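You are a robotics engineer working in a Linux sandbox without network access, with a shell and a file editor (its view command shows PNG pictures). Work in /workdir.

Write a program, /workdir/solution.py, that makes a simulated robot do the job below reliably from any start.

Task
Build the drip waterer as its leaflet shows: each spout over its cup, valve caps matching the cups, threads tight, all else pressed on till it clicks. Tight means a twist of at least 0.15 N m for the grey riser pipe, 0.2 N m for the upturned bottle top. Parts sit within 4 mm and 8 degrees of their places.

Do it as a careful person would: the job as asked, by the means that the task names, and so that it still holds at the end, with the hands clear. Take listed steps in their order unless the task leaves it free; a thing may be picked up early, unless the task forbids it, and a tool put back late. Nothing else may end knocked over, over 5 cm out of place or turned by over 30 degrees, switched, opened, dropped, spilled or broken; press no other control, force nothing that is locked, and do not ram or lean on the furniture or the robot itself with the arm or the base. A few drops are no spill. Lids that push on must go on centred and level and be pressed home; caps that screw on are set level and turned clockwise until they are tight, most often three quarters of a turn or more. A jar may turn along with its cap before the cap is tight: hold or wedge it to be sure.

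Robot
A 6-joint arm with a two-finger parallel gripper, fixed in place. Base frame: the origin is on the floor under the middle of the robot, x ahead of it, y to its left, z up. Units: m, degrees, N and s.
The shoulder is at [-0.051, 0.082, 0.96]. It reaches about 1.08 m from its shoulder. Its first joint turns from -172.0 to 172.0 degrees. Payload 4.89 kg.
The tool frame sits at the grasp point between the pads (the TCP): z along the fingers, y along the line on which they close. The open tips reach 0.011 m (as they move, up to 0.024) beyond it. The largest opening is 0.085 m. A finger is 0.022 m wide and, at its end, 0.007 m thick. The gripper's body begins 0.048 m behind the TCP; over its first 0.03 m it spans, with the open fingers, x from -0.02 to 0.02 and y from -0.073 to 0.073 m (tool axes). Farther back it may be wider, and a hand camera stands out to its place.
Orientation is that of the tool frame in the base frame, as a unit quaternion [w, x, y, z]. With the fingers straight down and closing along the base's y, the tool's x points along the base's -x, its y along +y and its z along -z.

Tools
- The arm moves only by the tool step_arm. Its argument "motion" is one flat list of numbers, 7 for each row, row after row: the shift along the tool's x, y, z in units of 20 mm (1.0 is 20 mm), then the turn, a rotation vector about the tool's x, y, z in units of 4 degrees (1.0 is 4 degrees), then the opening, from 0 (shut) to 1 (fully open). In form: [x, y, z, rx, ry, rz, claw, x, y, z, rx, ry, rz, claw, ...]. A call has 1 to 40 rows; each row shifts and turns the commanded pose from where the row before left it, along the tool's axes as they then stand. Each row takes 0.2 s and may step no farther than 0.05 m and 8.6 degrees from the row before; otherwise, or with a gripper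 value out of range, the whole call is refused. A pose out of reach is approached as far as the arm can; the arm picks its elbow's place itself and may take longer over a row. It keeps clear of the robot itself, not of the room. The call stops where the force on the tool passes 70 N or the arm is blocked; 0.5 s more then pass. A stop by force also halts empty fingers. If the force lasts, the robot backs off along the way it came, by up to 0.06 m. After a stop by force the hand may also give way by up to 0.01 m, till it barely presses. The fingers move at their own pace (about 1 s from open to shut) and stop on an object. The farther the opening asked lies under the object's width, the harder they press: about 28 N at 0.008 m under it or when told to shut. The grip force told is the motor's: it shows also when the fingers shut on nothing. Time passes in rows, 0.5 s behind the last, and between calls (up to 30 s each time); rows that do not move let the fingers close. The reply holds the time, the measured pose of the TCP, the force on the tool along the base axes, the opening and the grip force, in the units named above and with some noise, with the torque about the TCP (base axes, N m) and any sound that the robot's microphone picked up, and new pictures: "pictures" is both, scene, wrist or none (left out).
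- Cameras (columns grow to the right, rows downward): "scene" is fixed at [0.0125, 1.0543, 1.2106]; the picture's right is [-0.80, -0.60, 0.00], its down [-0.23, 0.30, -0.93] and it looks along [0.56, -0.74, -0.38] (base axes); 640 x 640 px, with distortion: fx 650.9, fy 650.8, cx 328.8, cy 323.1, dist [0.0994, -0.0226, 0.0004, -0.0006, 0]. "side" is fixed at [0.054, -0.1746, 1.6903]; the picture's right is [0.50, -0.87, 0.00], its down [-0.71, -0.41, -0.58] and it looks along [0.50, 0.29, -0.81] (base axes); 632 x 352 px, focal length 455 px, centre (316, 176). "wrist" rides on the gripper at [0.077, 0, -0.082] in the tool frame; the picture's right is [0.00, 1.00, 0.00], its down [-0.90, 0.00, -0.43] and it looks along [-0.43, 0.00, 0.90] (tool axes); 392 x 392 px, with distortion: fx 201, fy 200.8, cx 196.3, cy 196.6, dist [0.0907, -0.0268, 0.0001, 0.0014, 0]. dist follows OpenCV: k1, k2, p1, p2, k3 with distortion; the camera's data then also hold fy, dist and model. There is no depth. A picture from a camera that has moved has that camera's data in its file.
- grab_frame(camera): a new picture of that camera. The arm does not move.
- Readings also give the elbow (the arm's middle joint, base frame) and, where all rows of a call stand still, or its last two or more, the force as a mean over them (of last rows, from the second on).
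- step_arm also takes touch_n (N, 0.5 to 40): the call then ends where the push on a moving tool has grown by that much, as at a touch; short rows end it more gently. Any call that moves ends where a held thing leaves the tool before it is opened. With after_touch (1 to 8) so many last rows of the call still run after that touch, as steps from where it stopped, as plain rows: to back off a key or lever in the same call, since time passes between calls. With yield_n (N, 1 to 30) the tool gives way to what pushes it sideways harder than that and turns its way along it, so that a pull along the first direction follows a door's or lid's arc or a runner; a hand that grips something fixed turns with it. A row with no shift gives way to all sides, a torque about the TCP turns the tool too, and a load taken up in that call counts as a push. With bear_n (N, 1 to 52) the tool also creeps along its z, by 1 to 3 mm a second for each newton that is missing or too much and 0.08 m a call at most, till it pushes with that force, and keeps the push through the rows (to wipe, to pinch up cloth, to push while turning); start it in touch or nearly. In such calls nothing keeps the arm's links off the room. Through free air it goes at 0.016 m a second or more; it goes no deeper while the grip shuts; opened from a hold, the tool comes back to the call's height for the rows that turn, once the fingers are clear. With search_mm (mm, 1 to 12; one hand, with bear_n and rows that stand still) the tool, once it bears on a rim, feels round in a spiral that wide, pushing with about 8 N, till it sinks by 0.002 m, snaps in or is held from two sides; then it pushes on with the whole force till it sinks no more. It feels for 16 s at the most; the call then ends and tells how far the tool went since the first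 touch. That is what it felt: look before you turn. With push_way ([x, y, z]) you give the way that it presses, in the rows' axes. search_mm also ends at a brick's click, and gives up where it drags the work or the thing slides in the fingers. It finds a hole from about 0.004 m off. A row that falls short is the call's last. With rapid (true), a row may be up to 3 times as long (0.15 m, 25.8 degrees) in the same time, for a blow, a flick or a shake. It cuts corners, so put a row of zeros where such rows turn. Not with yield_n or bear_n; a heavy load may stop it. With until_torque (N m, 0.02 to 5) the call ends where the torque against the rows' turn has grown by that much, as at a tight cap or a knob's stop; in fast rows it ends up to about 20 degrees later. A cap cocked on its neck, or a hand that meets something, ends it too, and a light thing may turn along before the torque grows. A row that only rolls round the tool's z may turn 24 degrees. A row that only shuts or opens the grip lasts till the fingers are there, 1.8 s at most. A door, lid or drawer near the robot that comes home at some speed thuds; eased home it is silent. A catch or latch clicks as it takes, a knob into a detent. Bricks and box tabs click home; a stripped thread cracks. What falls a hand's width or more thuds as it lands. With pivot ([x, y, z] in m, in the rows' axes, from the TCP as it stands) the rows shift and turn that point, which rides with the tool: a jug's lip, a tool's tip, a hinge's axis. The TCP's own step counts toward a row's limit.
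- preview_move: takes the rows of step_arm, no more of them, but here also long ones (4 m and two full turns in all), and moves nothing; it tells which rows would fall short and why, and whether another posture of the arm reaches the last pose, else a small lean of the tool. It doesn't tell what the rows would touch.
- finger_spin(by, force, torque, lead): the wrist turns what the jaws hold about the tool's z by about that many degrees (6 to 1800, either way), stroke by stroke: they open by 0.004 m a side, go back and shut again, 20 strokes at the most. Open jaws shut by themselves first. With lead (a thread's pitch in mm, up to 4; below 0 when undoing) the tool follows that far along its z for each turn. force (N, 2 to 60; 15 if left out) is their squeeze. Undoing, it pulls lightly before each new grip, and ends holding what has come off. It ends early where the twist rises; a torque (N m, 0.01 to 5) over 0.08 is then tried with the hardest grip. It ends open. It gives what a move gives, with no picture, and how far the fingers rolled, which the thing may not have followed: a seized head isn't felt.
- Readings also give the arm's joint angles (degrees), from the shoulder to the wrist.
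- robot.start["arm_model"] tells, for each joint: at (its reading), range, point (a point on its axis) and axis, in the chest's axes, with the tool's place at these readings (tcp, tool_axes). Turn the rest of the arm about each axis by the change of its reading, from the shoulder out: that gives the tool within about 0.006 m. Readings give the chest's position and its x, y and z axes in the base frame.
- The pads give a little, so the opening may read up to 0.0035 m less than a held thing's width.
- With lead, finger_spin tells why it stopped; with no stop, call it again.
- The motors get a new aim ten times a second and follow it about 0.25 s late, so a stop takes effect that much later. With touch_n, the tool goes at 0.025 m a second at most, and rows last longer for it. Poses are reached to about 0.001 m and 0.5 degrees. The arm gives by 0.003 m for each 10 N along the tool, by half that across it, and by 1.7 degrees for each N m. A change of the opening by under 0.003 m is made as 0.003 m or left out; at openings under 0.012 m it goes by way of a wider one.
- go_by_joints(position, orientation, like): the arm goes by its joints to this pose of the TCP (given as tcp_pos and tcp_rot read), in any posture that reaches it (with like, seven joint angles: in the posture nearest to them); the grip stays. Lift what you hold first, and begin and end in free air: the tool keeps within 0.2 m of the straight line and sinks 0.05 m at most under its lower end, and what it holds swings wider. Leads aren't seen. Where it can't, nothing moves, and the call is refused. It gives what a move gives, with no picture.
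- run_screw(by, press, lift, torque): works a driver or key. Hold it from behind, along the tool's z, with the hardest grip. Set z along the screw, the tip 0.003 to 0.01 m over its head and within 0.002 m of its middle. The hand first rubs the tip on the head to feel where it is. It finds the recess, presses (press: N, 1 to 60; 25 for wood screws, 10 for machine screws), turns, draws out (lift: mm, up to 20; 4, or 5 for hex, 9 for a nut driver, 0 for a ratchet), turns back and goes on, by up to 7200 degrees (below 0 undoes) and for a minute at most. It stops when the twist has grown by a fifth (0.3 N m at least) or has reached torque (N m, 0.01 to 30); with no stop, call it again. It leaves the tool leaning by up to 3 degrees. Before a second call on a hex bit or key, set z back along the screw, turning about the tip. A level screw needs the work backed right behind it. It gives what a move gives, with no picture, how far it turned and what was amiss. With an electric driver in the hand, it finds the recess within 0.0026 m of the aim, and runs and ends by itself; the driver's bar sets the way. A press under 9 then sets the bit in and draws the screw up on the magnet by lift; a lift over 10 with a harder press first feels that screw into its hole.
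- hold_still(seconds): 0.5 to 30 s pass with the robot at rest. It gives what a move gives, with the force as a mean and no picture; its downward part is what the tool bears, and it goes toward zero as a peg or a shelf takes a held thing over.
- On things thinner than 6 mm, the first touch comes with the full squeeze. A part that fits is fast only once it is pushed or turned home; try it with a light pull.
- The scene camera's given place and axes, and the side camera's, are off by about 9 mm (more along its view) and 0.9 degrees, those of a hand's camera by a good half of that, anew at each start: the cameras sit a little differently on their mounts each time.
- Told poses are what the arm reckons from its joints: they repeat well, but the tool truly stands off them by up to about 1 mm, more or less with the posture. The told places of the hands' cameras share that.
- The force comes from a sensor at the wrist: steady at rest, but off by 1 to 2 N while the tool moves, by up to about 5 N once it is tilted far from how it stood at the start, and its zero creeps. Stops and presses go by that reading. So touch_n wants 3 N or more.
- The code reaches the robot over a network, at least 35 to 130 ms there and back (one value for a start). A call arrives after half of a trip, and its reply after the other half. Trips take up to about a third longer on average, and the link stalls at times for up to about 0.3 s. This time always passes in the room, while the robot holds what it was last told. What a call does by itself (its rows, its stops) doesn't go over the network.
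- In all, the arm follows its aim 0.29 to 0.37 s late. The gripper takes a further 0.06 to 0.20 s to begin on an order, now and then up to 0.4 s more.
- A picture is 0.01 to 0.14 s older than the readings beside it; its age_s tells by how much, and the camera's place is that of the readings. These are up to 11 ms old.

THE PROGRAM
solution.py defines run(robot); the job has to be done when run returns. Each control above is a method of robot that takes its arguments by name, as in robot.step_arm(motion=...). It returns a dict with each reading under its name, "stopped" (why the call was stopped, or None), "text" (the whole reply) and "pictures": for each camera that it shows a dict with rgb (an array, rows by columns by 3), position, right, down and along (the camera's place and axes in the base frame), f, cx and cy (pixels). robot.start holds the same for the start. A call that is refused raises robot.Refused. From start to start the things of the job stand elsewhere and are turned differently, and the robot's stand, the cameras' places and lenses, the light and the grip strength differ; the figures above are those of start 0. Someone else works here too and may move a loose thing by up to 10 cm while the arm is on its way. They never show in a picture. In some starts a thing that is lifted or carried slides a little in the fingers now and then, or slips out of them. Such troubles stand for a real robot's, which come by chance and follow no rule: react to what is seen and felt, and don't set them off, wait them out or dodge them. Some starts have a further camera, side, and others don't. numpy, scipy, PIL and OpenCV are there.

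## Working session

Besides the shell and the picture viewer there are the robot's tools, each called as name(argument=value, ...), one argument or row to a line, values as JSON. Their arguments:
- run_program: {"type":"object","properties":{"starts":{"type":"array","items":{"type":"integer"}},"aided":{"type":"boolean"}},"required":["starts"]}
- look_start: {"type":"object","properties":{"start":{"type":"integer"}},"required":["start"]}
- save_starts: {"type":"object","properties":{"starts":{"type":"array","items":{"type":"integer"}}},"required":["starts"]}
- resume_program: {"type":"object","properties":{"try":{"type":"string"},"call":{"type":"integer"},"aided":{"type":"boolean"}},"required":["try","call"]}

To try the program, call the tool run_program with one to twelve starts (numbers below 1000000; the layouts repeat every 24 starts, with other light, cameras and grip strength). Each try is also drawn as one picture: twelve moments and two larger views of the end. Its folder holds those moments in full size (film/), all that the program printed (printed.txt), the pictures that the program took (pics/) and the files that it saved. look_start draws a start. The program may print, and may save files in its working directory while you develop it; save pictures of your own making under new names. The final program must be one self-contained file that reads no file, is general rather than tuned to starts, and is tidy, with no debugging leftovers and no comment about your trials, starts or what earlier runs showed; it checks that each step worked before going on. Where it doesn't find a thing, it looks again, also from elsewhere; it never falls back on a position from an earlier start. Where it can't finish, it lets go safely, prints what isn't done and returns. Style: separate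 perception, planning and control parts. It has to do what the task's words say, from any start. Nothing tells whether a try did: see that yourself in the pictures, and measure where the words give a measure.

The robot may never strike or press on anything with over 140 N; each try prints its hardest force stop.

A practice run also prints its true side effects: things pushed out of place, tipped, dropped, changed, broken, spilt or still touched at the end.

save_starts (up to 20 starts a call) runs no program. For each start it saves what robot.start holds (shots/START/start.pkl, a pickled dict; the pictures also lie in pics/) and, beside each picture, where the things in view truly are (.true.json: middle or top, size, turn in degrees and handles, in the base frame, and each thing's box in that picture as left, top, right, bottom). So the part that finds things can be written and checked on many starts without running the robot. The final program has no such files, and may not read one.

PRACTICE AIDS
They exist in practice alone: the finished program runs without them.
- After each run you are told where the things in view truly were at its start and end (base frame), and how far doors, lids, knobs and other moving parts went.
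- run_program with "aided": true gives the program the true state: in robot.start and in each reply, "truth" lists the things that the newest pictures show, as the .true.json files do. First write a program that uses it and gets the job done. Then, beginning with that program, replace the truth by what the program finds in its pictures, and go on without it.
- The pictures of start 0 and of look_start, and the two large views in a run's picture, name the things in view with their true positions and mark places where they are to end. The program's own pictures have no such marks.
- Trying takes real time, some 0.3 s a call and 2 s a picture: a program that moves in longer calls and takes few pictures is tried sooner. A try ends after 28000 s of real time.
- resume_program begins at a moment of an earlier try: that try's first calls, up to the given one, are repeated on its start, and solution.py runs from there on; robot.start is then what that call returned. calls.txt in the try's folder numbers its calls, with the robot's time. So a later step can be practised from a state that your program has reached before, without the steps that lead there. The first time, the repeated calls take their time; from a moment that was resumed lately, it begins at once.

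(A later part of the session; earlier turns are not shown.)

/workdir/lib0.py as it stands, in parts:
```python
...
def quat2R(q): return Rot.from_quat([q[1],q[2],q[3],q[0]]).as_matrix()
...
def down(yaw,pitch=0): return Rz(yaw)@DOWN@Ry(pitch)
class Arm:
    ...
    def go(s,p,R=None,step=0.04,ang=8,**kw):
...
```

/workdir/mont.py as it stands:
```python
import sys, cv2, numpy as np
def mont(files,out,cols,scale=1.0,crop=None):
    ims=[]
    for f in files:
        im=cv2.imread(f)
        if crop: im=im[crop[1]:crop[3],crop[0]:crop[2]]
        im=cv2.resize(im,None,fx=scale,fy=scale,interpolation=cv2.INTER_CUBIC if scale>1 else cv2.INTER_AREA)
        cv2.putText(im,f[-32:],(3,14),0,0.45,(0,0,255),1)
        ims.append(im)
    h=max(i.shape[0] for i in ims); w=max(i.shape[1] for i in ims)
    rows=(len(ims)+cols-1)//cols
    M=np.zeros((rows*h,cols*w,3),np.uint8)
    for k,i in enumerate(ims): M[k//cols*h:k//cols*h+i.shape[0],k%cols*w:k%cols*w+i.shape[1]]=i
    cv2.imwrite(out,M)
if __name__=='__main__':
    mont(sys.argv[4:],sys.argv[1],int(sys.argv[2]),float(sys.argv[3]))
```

View /workdir/v/a.png

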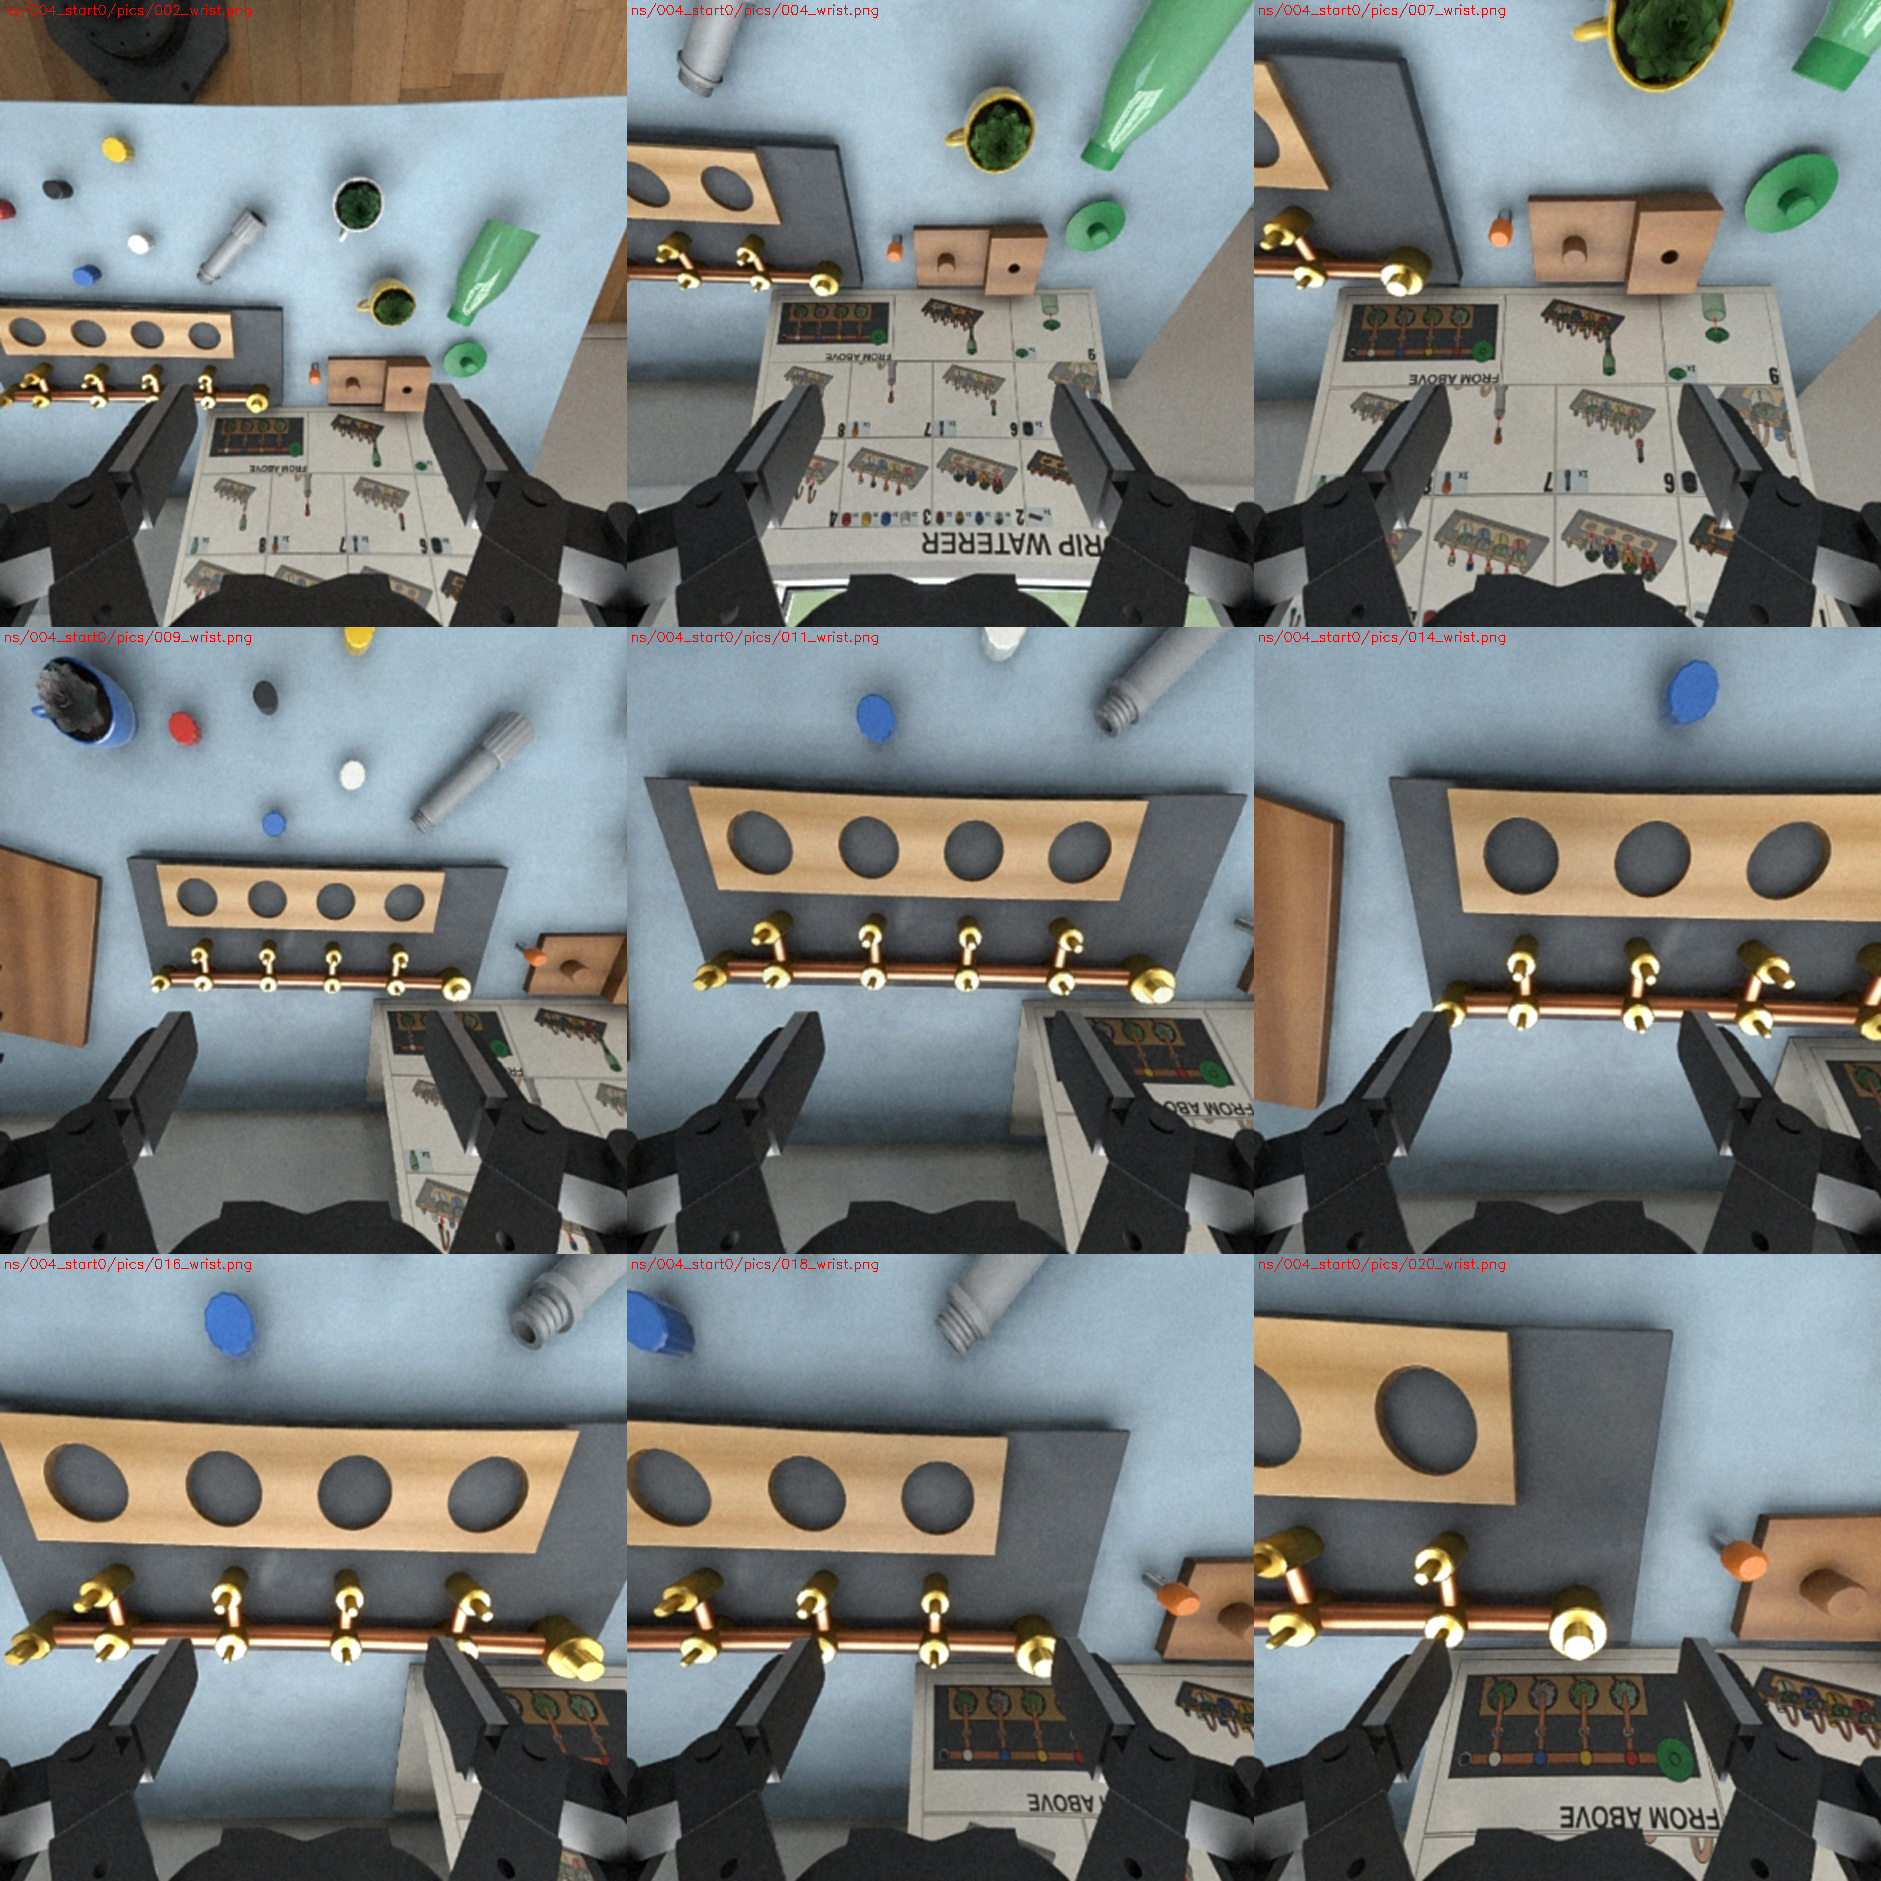

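View /workdir/v/b.png

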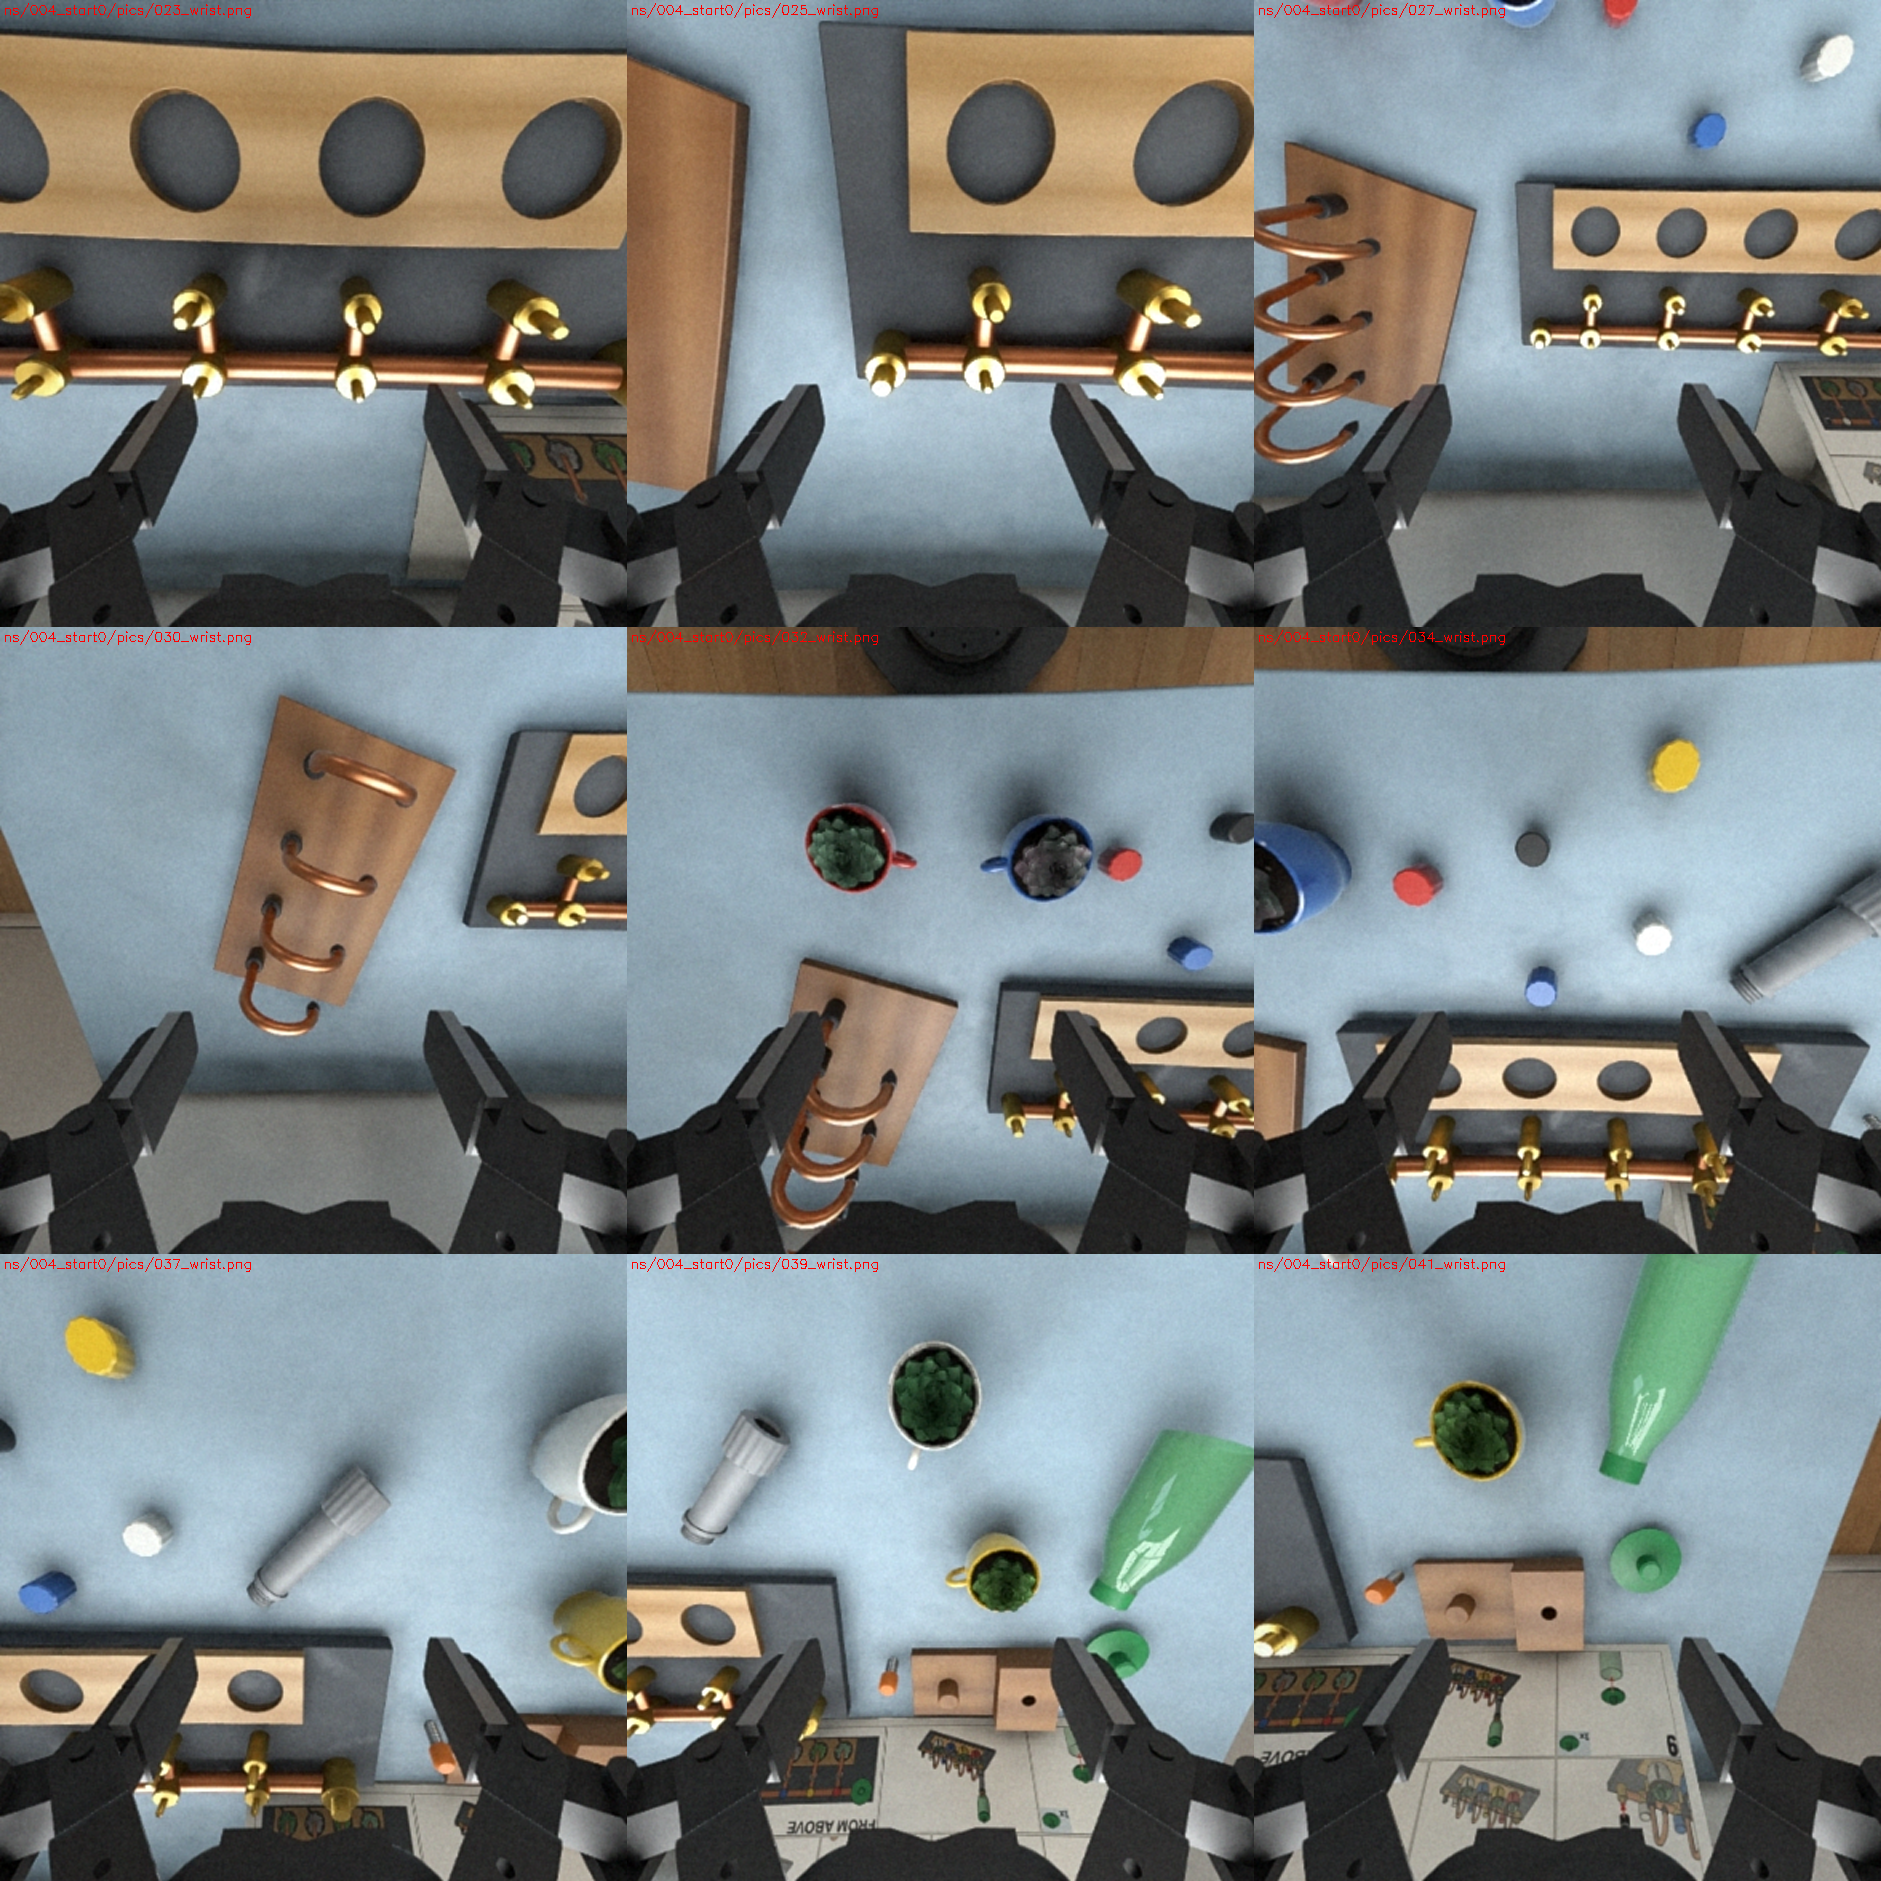

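```bash
cd /workdir; python3 -c "
from mont import mont
mont([f'shots/{i}/pics/000_wrist.png' for i in range(24)],'v/a.png',6,0.75)
mont(['runs/004_start0/pics/020_wrist.png'],'v/b.png',1,6,(110,235,310,345))
"
```

```text
(no output)
```

View /workdir/v/a.png

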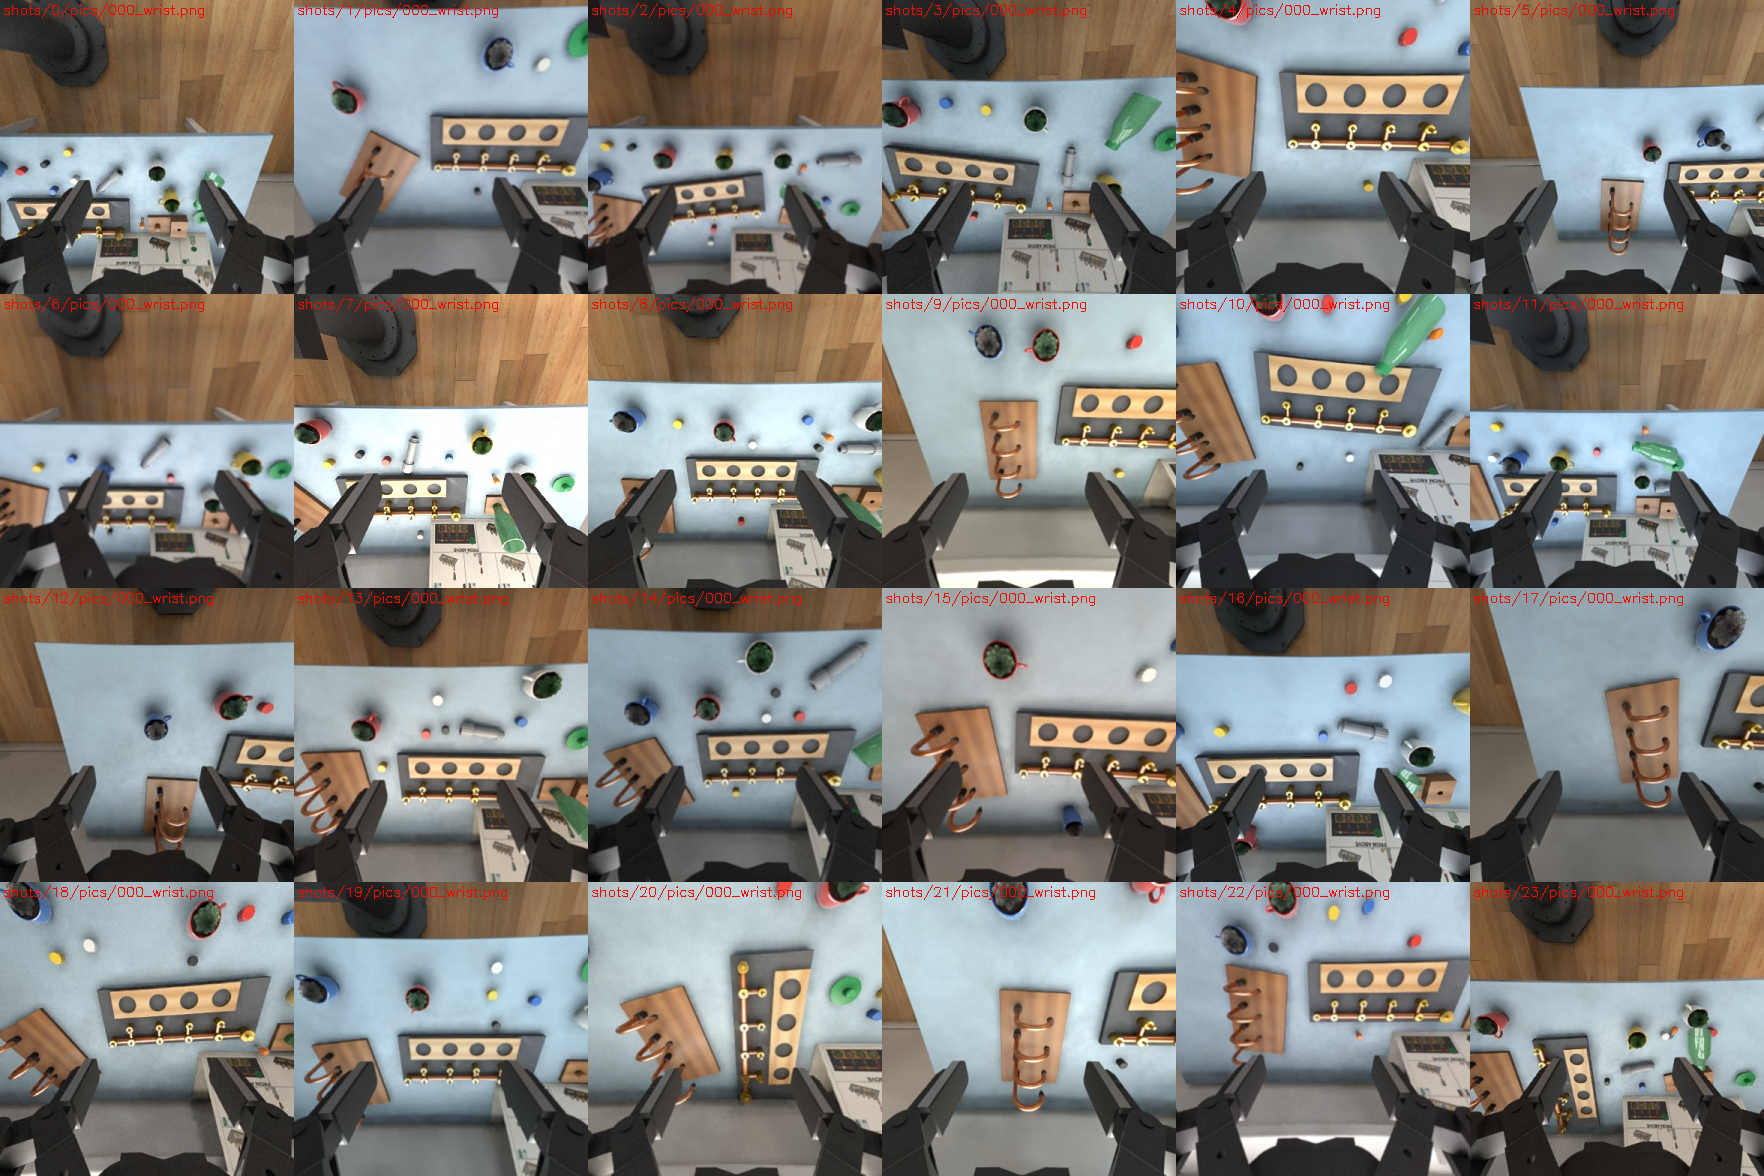

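View /workdir/v/b.png

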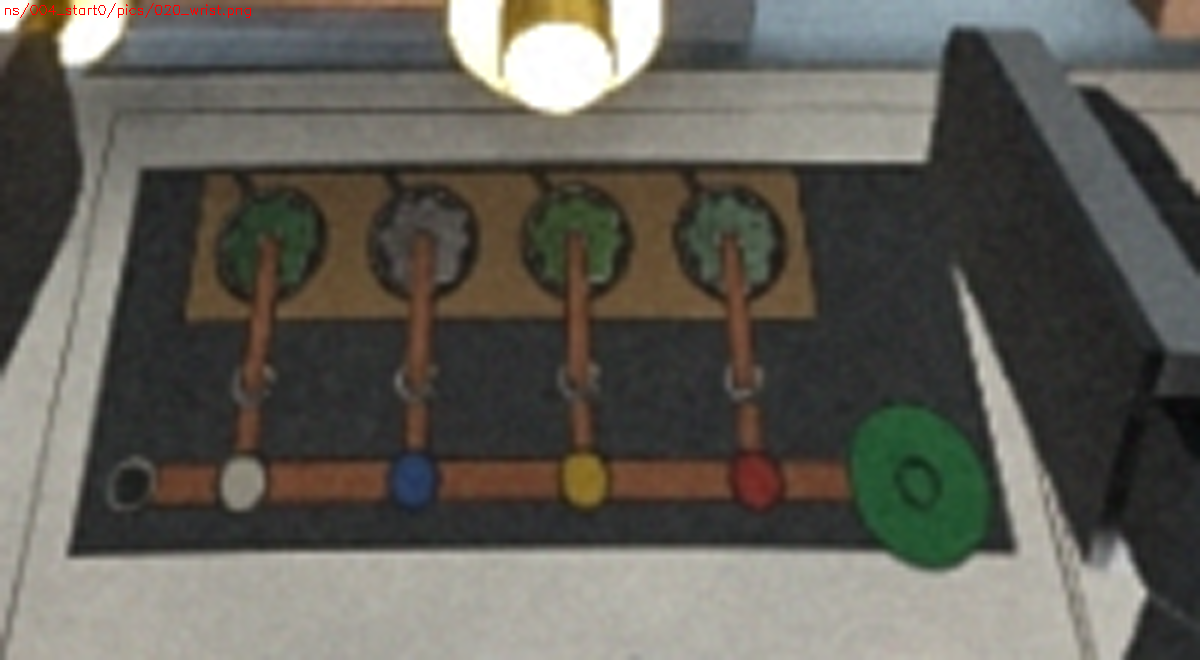

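```bash
cd /workdir; cat >> lib0.py <<'E'
import cv2
class Cam:
    def __init__(s,p):
        s.rgb=p.get('rgb'); s.C=np.array(p['position'],float)
        M=np.array([p['right'],p['down'],p['along']],float).T
        u,_,vt=np.linalg.svd(M); s.R=u@vt
        s.f=p['f']; s.fy=p.get('fy',p['f']); s.cx=p['cx']; s.cy=p['cy']; s.d=np.array(p.get('dist',[0]*5),float)
    def proj(s,P):
        q=(np.asarray(P,float)-s.C)@s.R
        z=np.maximum(q[...,2],1e-4); x=q[...,0]/z; y=q[...,1]/z
        r2=x*x+y*y; k1,k2,p1,p2,k3=s.d
        bad=r2>2.6; r2=np.minimum(r2,2.6)
        k=1+r2*(k1+r2*(k2+r2*k3))
        xd=x*k+2*p1*x*y+p2*(r2+2*x*x); yd=y*k+p1*(r2+2*y*y)+2*p2*x*y
        uv=np.stack([s.f*xd+s.cx,s.fy*yd+s.cy],-1); uv[bad]=-1e4
        return uv
    def ray(s,uv):
        uv=np.asarray(uv,float).reshape(-1,1,2)
        K=np.array([[s.f,0,s.cx],[0,s.fy,s.cy],[0,0,1]])
        n=cv2.undistortPointsIter(uv,K,s.d,None,None,(3,50,1e-9)).reshape(-1,2)
        d=np.c_[n,np.ones(len(n))]@s.R.T
        return d/np.linalg.norm(d,axis=1,keepdims=True)
    def onz(s,uv,z):
        d=s.ray(uv); return s.C+d*((z-s.C[2])/d[:,2])[:,None]
def ortho(c,x0,x1,y0,y1,z,res):
    xs=np.arange(x1,x0,-res); ys=np.arange(y1,y0,-res)
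    X,Y=np.meshgrid(xs,ys,indexing='ij')
    uv=c.proj(np.stack([X,Y,np.full_like(X,z)],-1)).astype(np.float32)
    return cv2.remap(c.rgb,uv[...,0],uv[...,1],cv2.INTER_CUBIC)
E
python3 -c "
from lib0 import *
np.set_printoptions(precision=4,suppress=True,linewidth=200)
for s in range(24):
    d=pickle.load(open(f'shots/{s}/start.pkl','rb'))
    c=Cam(d['pictures']['wrist']); R=quat2R(d['tcp_rot'])
    print(s,R.T@(c.C-d['tcp_pos']),R.T@c.R[:,2],c.f,c.cx,c.cy,c.d,c.rgb.shape, d['pictures']['scene']['rgb'].shape,d['pictures']['scene']['position'])
"
cat > solution.py <<'E'
import sys; sys.path.insert(0,'/workdir')
from lib0 import *
def run(robot):
    a=Arm(robot)
    log=[]
    def shot(tag):
        r=a.r.grab_frame(camera='wrist'); log.append((tag,dict(a.last,pictures=None),r['pictures']['wrist'],r.get('truth')))
    base=[t for t in robot.start['truth'] if 'base' in t['name']][0]['centre']
    a.go([a.p[0],a.p[1],1.08])
    for x,y in [(0.42,-0.1),(0.42,0.15),(0.42,0.4),(0.42,0.65),(0.42,0.85),(0.6,0.7),(0.6,0.45),(0.6,0.2),(0.6,-0.05)]:
        r=a.go([x,y,1.08],down(0,-12)); print(x,y,r['tcp_pos'],r['stopped']); shot('survey')
    bx,by=base[:2]
    a.go([bx-0.05,by+0.25,1.08],down(0,-25))
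    a.go([bx-0.02,by+0.25,0.98],down(0,-35));shot('leaf')
    pickle.dump(log,open('log.pkl','wb'))
E
```

```text
0 [ 0.0762  0.0003 -0.0814] [-0.4289  0.002   0.9033] 201.0 196.3 196.6 [ 0.0907 -0.0268  0.0001  0.0014  0.    ] (392, 392, 3) (640, 640, 3) [0.0125 1.0543 1.2106]
1 [ 0.0764  0.0008 -0.0816] [-0.4299  0.0001  0.9029] 201.0 196.3 196.6 [ 0.0907 -0.0268  0.0001  0.0014  0.    ] (392, 392, 3) (640, 640, 3) [0.0483 1.0558 1.1093]
2 [ 0.0761  0.0003 -0.0814] [-0.4305 -0.0009  0.9026] 201.0 196.3 196.6 [ 0.0907 -0.0268  0.0001  0.0014  0.    ] (392, 392, 3) (640, 640, 3) [-0.0014  1.1519  1.1876]
3 [ 0.0768 -0.0005 -0.0812] [-0.4303 -0.0011  0.9027] 201.0 196.3 196.6 [ 0.0907 -0.0268  0.0001  0.0014  0.    ] (392, 392, 3) (640, 640, 3) [-0.0375  1.4311  1.4287]
4 [ 0.0772 -0.0001 -0.0814] [-0.429   0.0001  0.9033] 201.0 196.3 196.6 [ 0.0907 -0.0268  0.0001  0.0014  0.    ] (392, 392, 3) (640, 640, 3) [0.0452 1.073  1.1885]
5 [ 0.0763 -0.0003 -0.0812] [-0.4295  0.0017  0.9031] 201.0 196.3 196.6 [ 0.0907 -0.0268  0.0001  0.0014  0.    ] (392, 392, 3) (640, 640, 3) [0.0451 1.4858 1.2651]
6 [ 0.0774  0.0003 -0.0814] [-0.4298  0.0005  0.9029] 201.0 196.3 196.6 [ 0.0907 -0.0268  0.0001  0.0014  0.    ] (392, 392, 3) (640, 640, 3) [-0.1067 -0.6211  1.2748]
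7 [ 0.0764  0.0003 -0.0813] [-0.4289 -0.0005  0.9033] 201.0 196.3 196.6 [ 0.0907 -0.0268  0.0001  0.0014  0.    ] (392, 392, 3) (640, 640, 3) [ 0.1566 -0.5869  1.0496]
8 [ 0.0773  0.0008 -0.0813] [-0.4312 -0.0003  0.9023] 201.0 196.3 196.6 [ 0.0907 -0.0268  0.0001  0.0014  0.    ] (392, 392, 3) (640, 640, 3) [-0.3047 -0.5656  1.4259]
9 [ 0.0771 -0.0007 -0.0812] [-0.4309  0.0001  0.9024] 201.0 196.3 196.6 [ 0.0907 -0.0268  0.0001  0.0014  0.    ] (392, 392, 3) (640, 640, 3) [0.1632 0.9667 1.2459]
10 [ 0.0774 -0.0005 -0.0816] [-0.4296 -0.0004  0.903 ] 201.0 196.3 196.6 [ 0.0907 -0.0268  0.0001  0.0014  0.    ] (392, 392, 3) (640, 640, 3) [-0.0372 -0.8331  1.2932]
11 [ 0.0767  0.001  -0.0814] [-0.4303 -0.      0.9027] 201.0 196.3 196.6 [ 0.0907 -0.0268  0.0001  0.0014  0.    ] (392, 392, 3) (640, 640, 3) [0.0498 1.3234 1.2853]
12 [ 0.0765  0.0003 -0.0812] [-0.4308  0.0007  0.9025] 201.0 196.3 196.6 [ 0.0907 -0.0268  0.0001  0.0014  0.    ] (392, 392, 3) (640, 640, 3) [0.08   1.0931 1.1769]
13 [ 0.0773 -0.0003 -0.0814] [-0.4287 -0.0018  0.9034] 201.0 196.3 196.6 [ 0.0907 -0.0268  0.0001  0.0014  0.    ] (392, 392, 3) (640, 640, 3) [-0.0496  1.4725  1.144 ]
14 [ 0.0765 -0.0002 -0.0814] [-0.4301  0.0007  0.9028] 201.0 196.3 196.6 [ 0.0907 -0.0268  0.0001  0.0014  0.    ] (392, 392, 3) (640, 640, 3) [0.2529 1.4841 1.3289]
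15 [ 0.0772  0.0007 -0.0815] [-0.4295  0.0004  0.9031] 201.0 196.3 196.6 [ 0.0907 -0.0268  0.0001  0.0014  0.    ] (392, 392, 3) (640, 640, 3) [-0.0041  1.0528  1.2713]
16 [ 0.0766  0.0002 -0.0813] [-0.4309  0.0003  0.9024] 201.0 196.3 196.6 [ 0.0907 -0.0268  0.0001  0.0014  0.    ] (392, 392, 3) (640, 640, 3) [-0.3569  1.1982  1.0986]
17 [ 0.0768  0.0007 -0.0813] [-0.4296  0.0013  0.903 ] 201.0 196.3 196.6 [ 0.0907 -0.0268  0.0001  0.0014  0.    ] (392, 392, 3) (640, 640, 3) [ 0.1107 -0.4957  1.1954]
18 [ 0.0775  0.0009 -0.0813] [-0.4313 -0.0006  0.9022] 201.0 196.3 196.6 [ 0.0907 -0.0268  0.0001  0.0014  0.    ] (392, 392, 3) (640, 640, 3) [-0.0331  1.1927  1.1099]
19 [ 0.0766 -0.0007 -0.0814] [-0.4323  0.0016  0.9017] 201.0 196.3 196.6 [ 0.0907 -0.0268  0.0001  0.0014  0.    ] (392, 392, 3) (640, 640, 3) [-0.0178  1.2814  1.2267]
20 [ 0.0761  0.0004 -0.0814] [-0.43   -0.0003  0.9028] 201.0 196.3 196.6 [ 0.0907 -0.0268  0.0001  0.0014  0.    ] (392, 392, 3) (640, 640, 3) [0.0103 1.2138 1.2503]
21 [ 0.0765 -0.0002 -0.0814] [-0.4293 -0.0004  0.9032] 201.0 196.3 196.6 [ 0.0907 -0.0268  0.0001  0.0014  0.    ] (392, 392, 3) (640, 640, 3) [-0.0054  1.2157  1.2655]
22 [ 0.0768 -0.0009 -0.0813] [-0.4283 -0.0006  0.9036] 201.0 196.3 196.6 [ 0.0907 -0.0268  0.0001  0.0014  0.    ] (392, 392, 3) (640, 640, 3) [-0.5155  1.4041  1.3083]
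23 [ 0.0776  0.0001 -0.0814] [-0.4307  0.0002  0.9025] 201.0 196.3 196.6 [ 0.0907 -0.0268  0.0001  0.0014  0.    ] (392, 392, 3) (640, 640, 3) [0.0379 1.5047 1.218 ]
```

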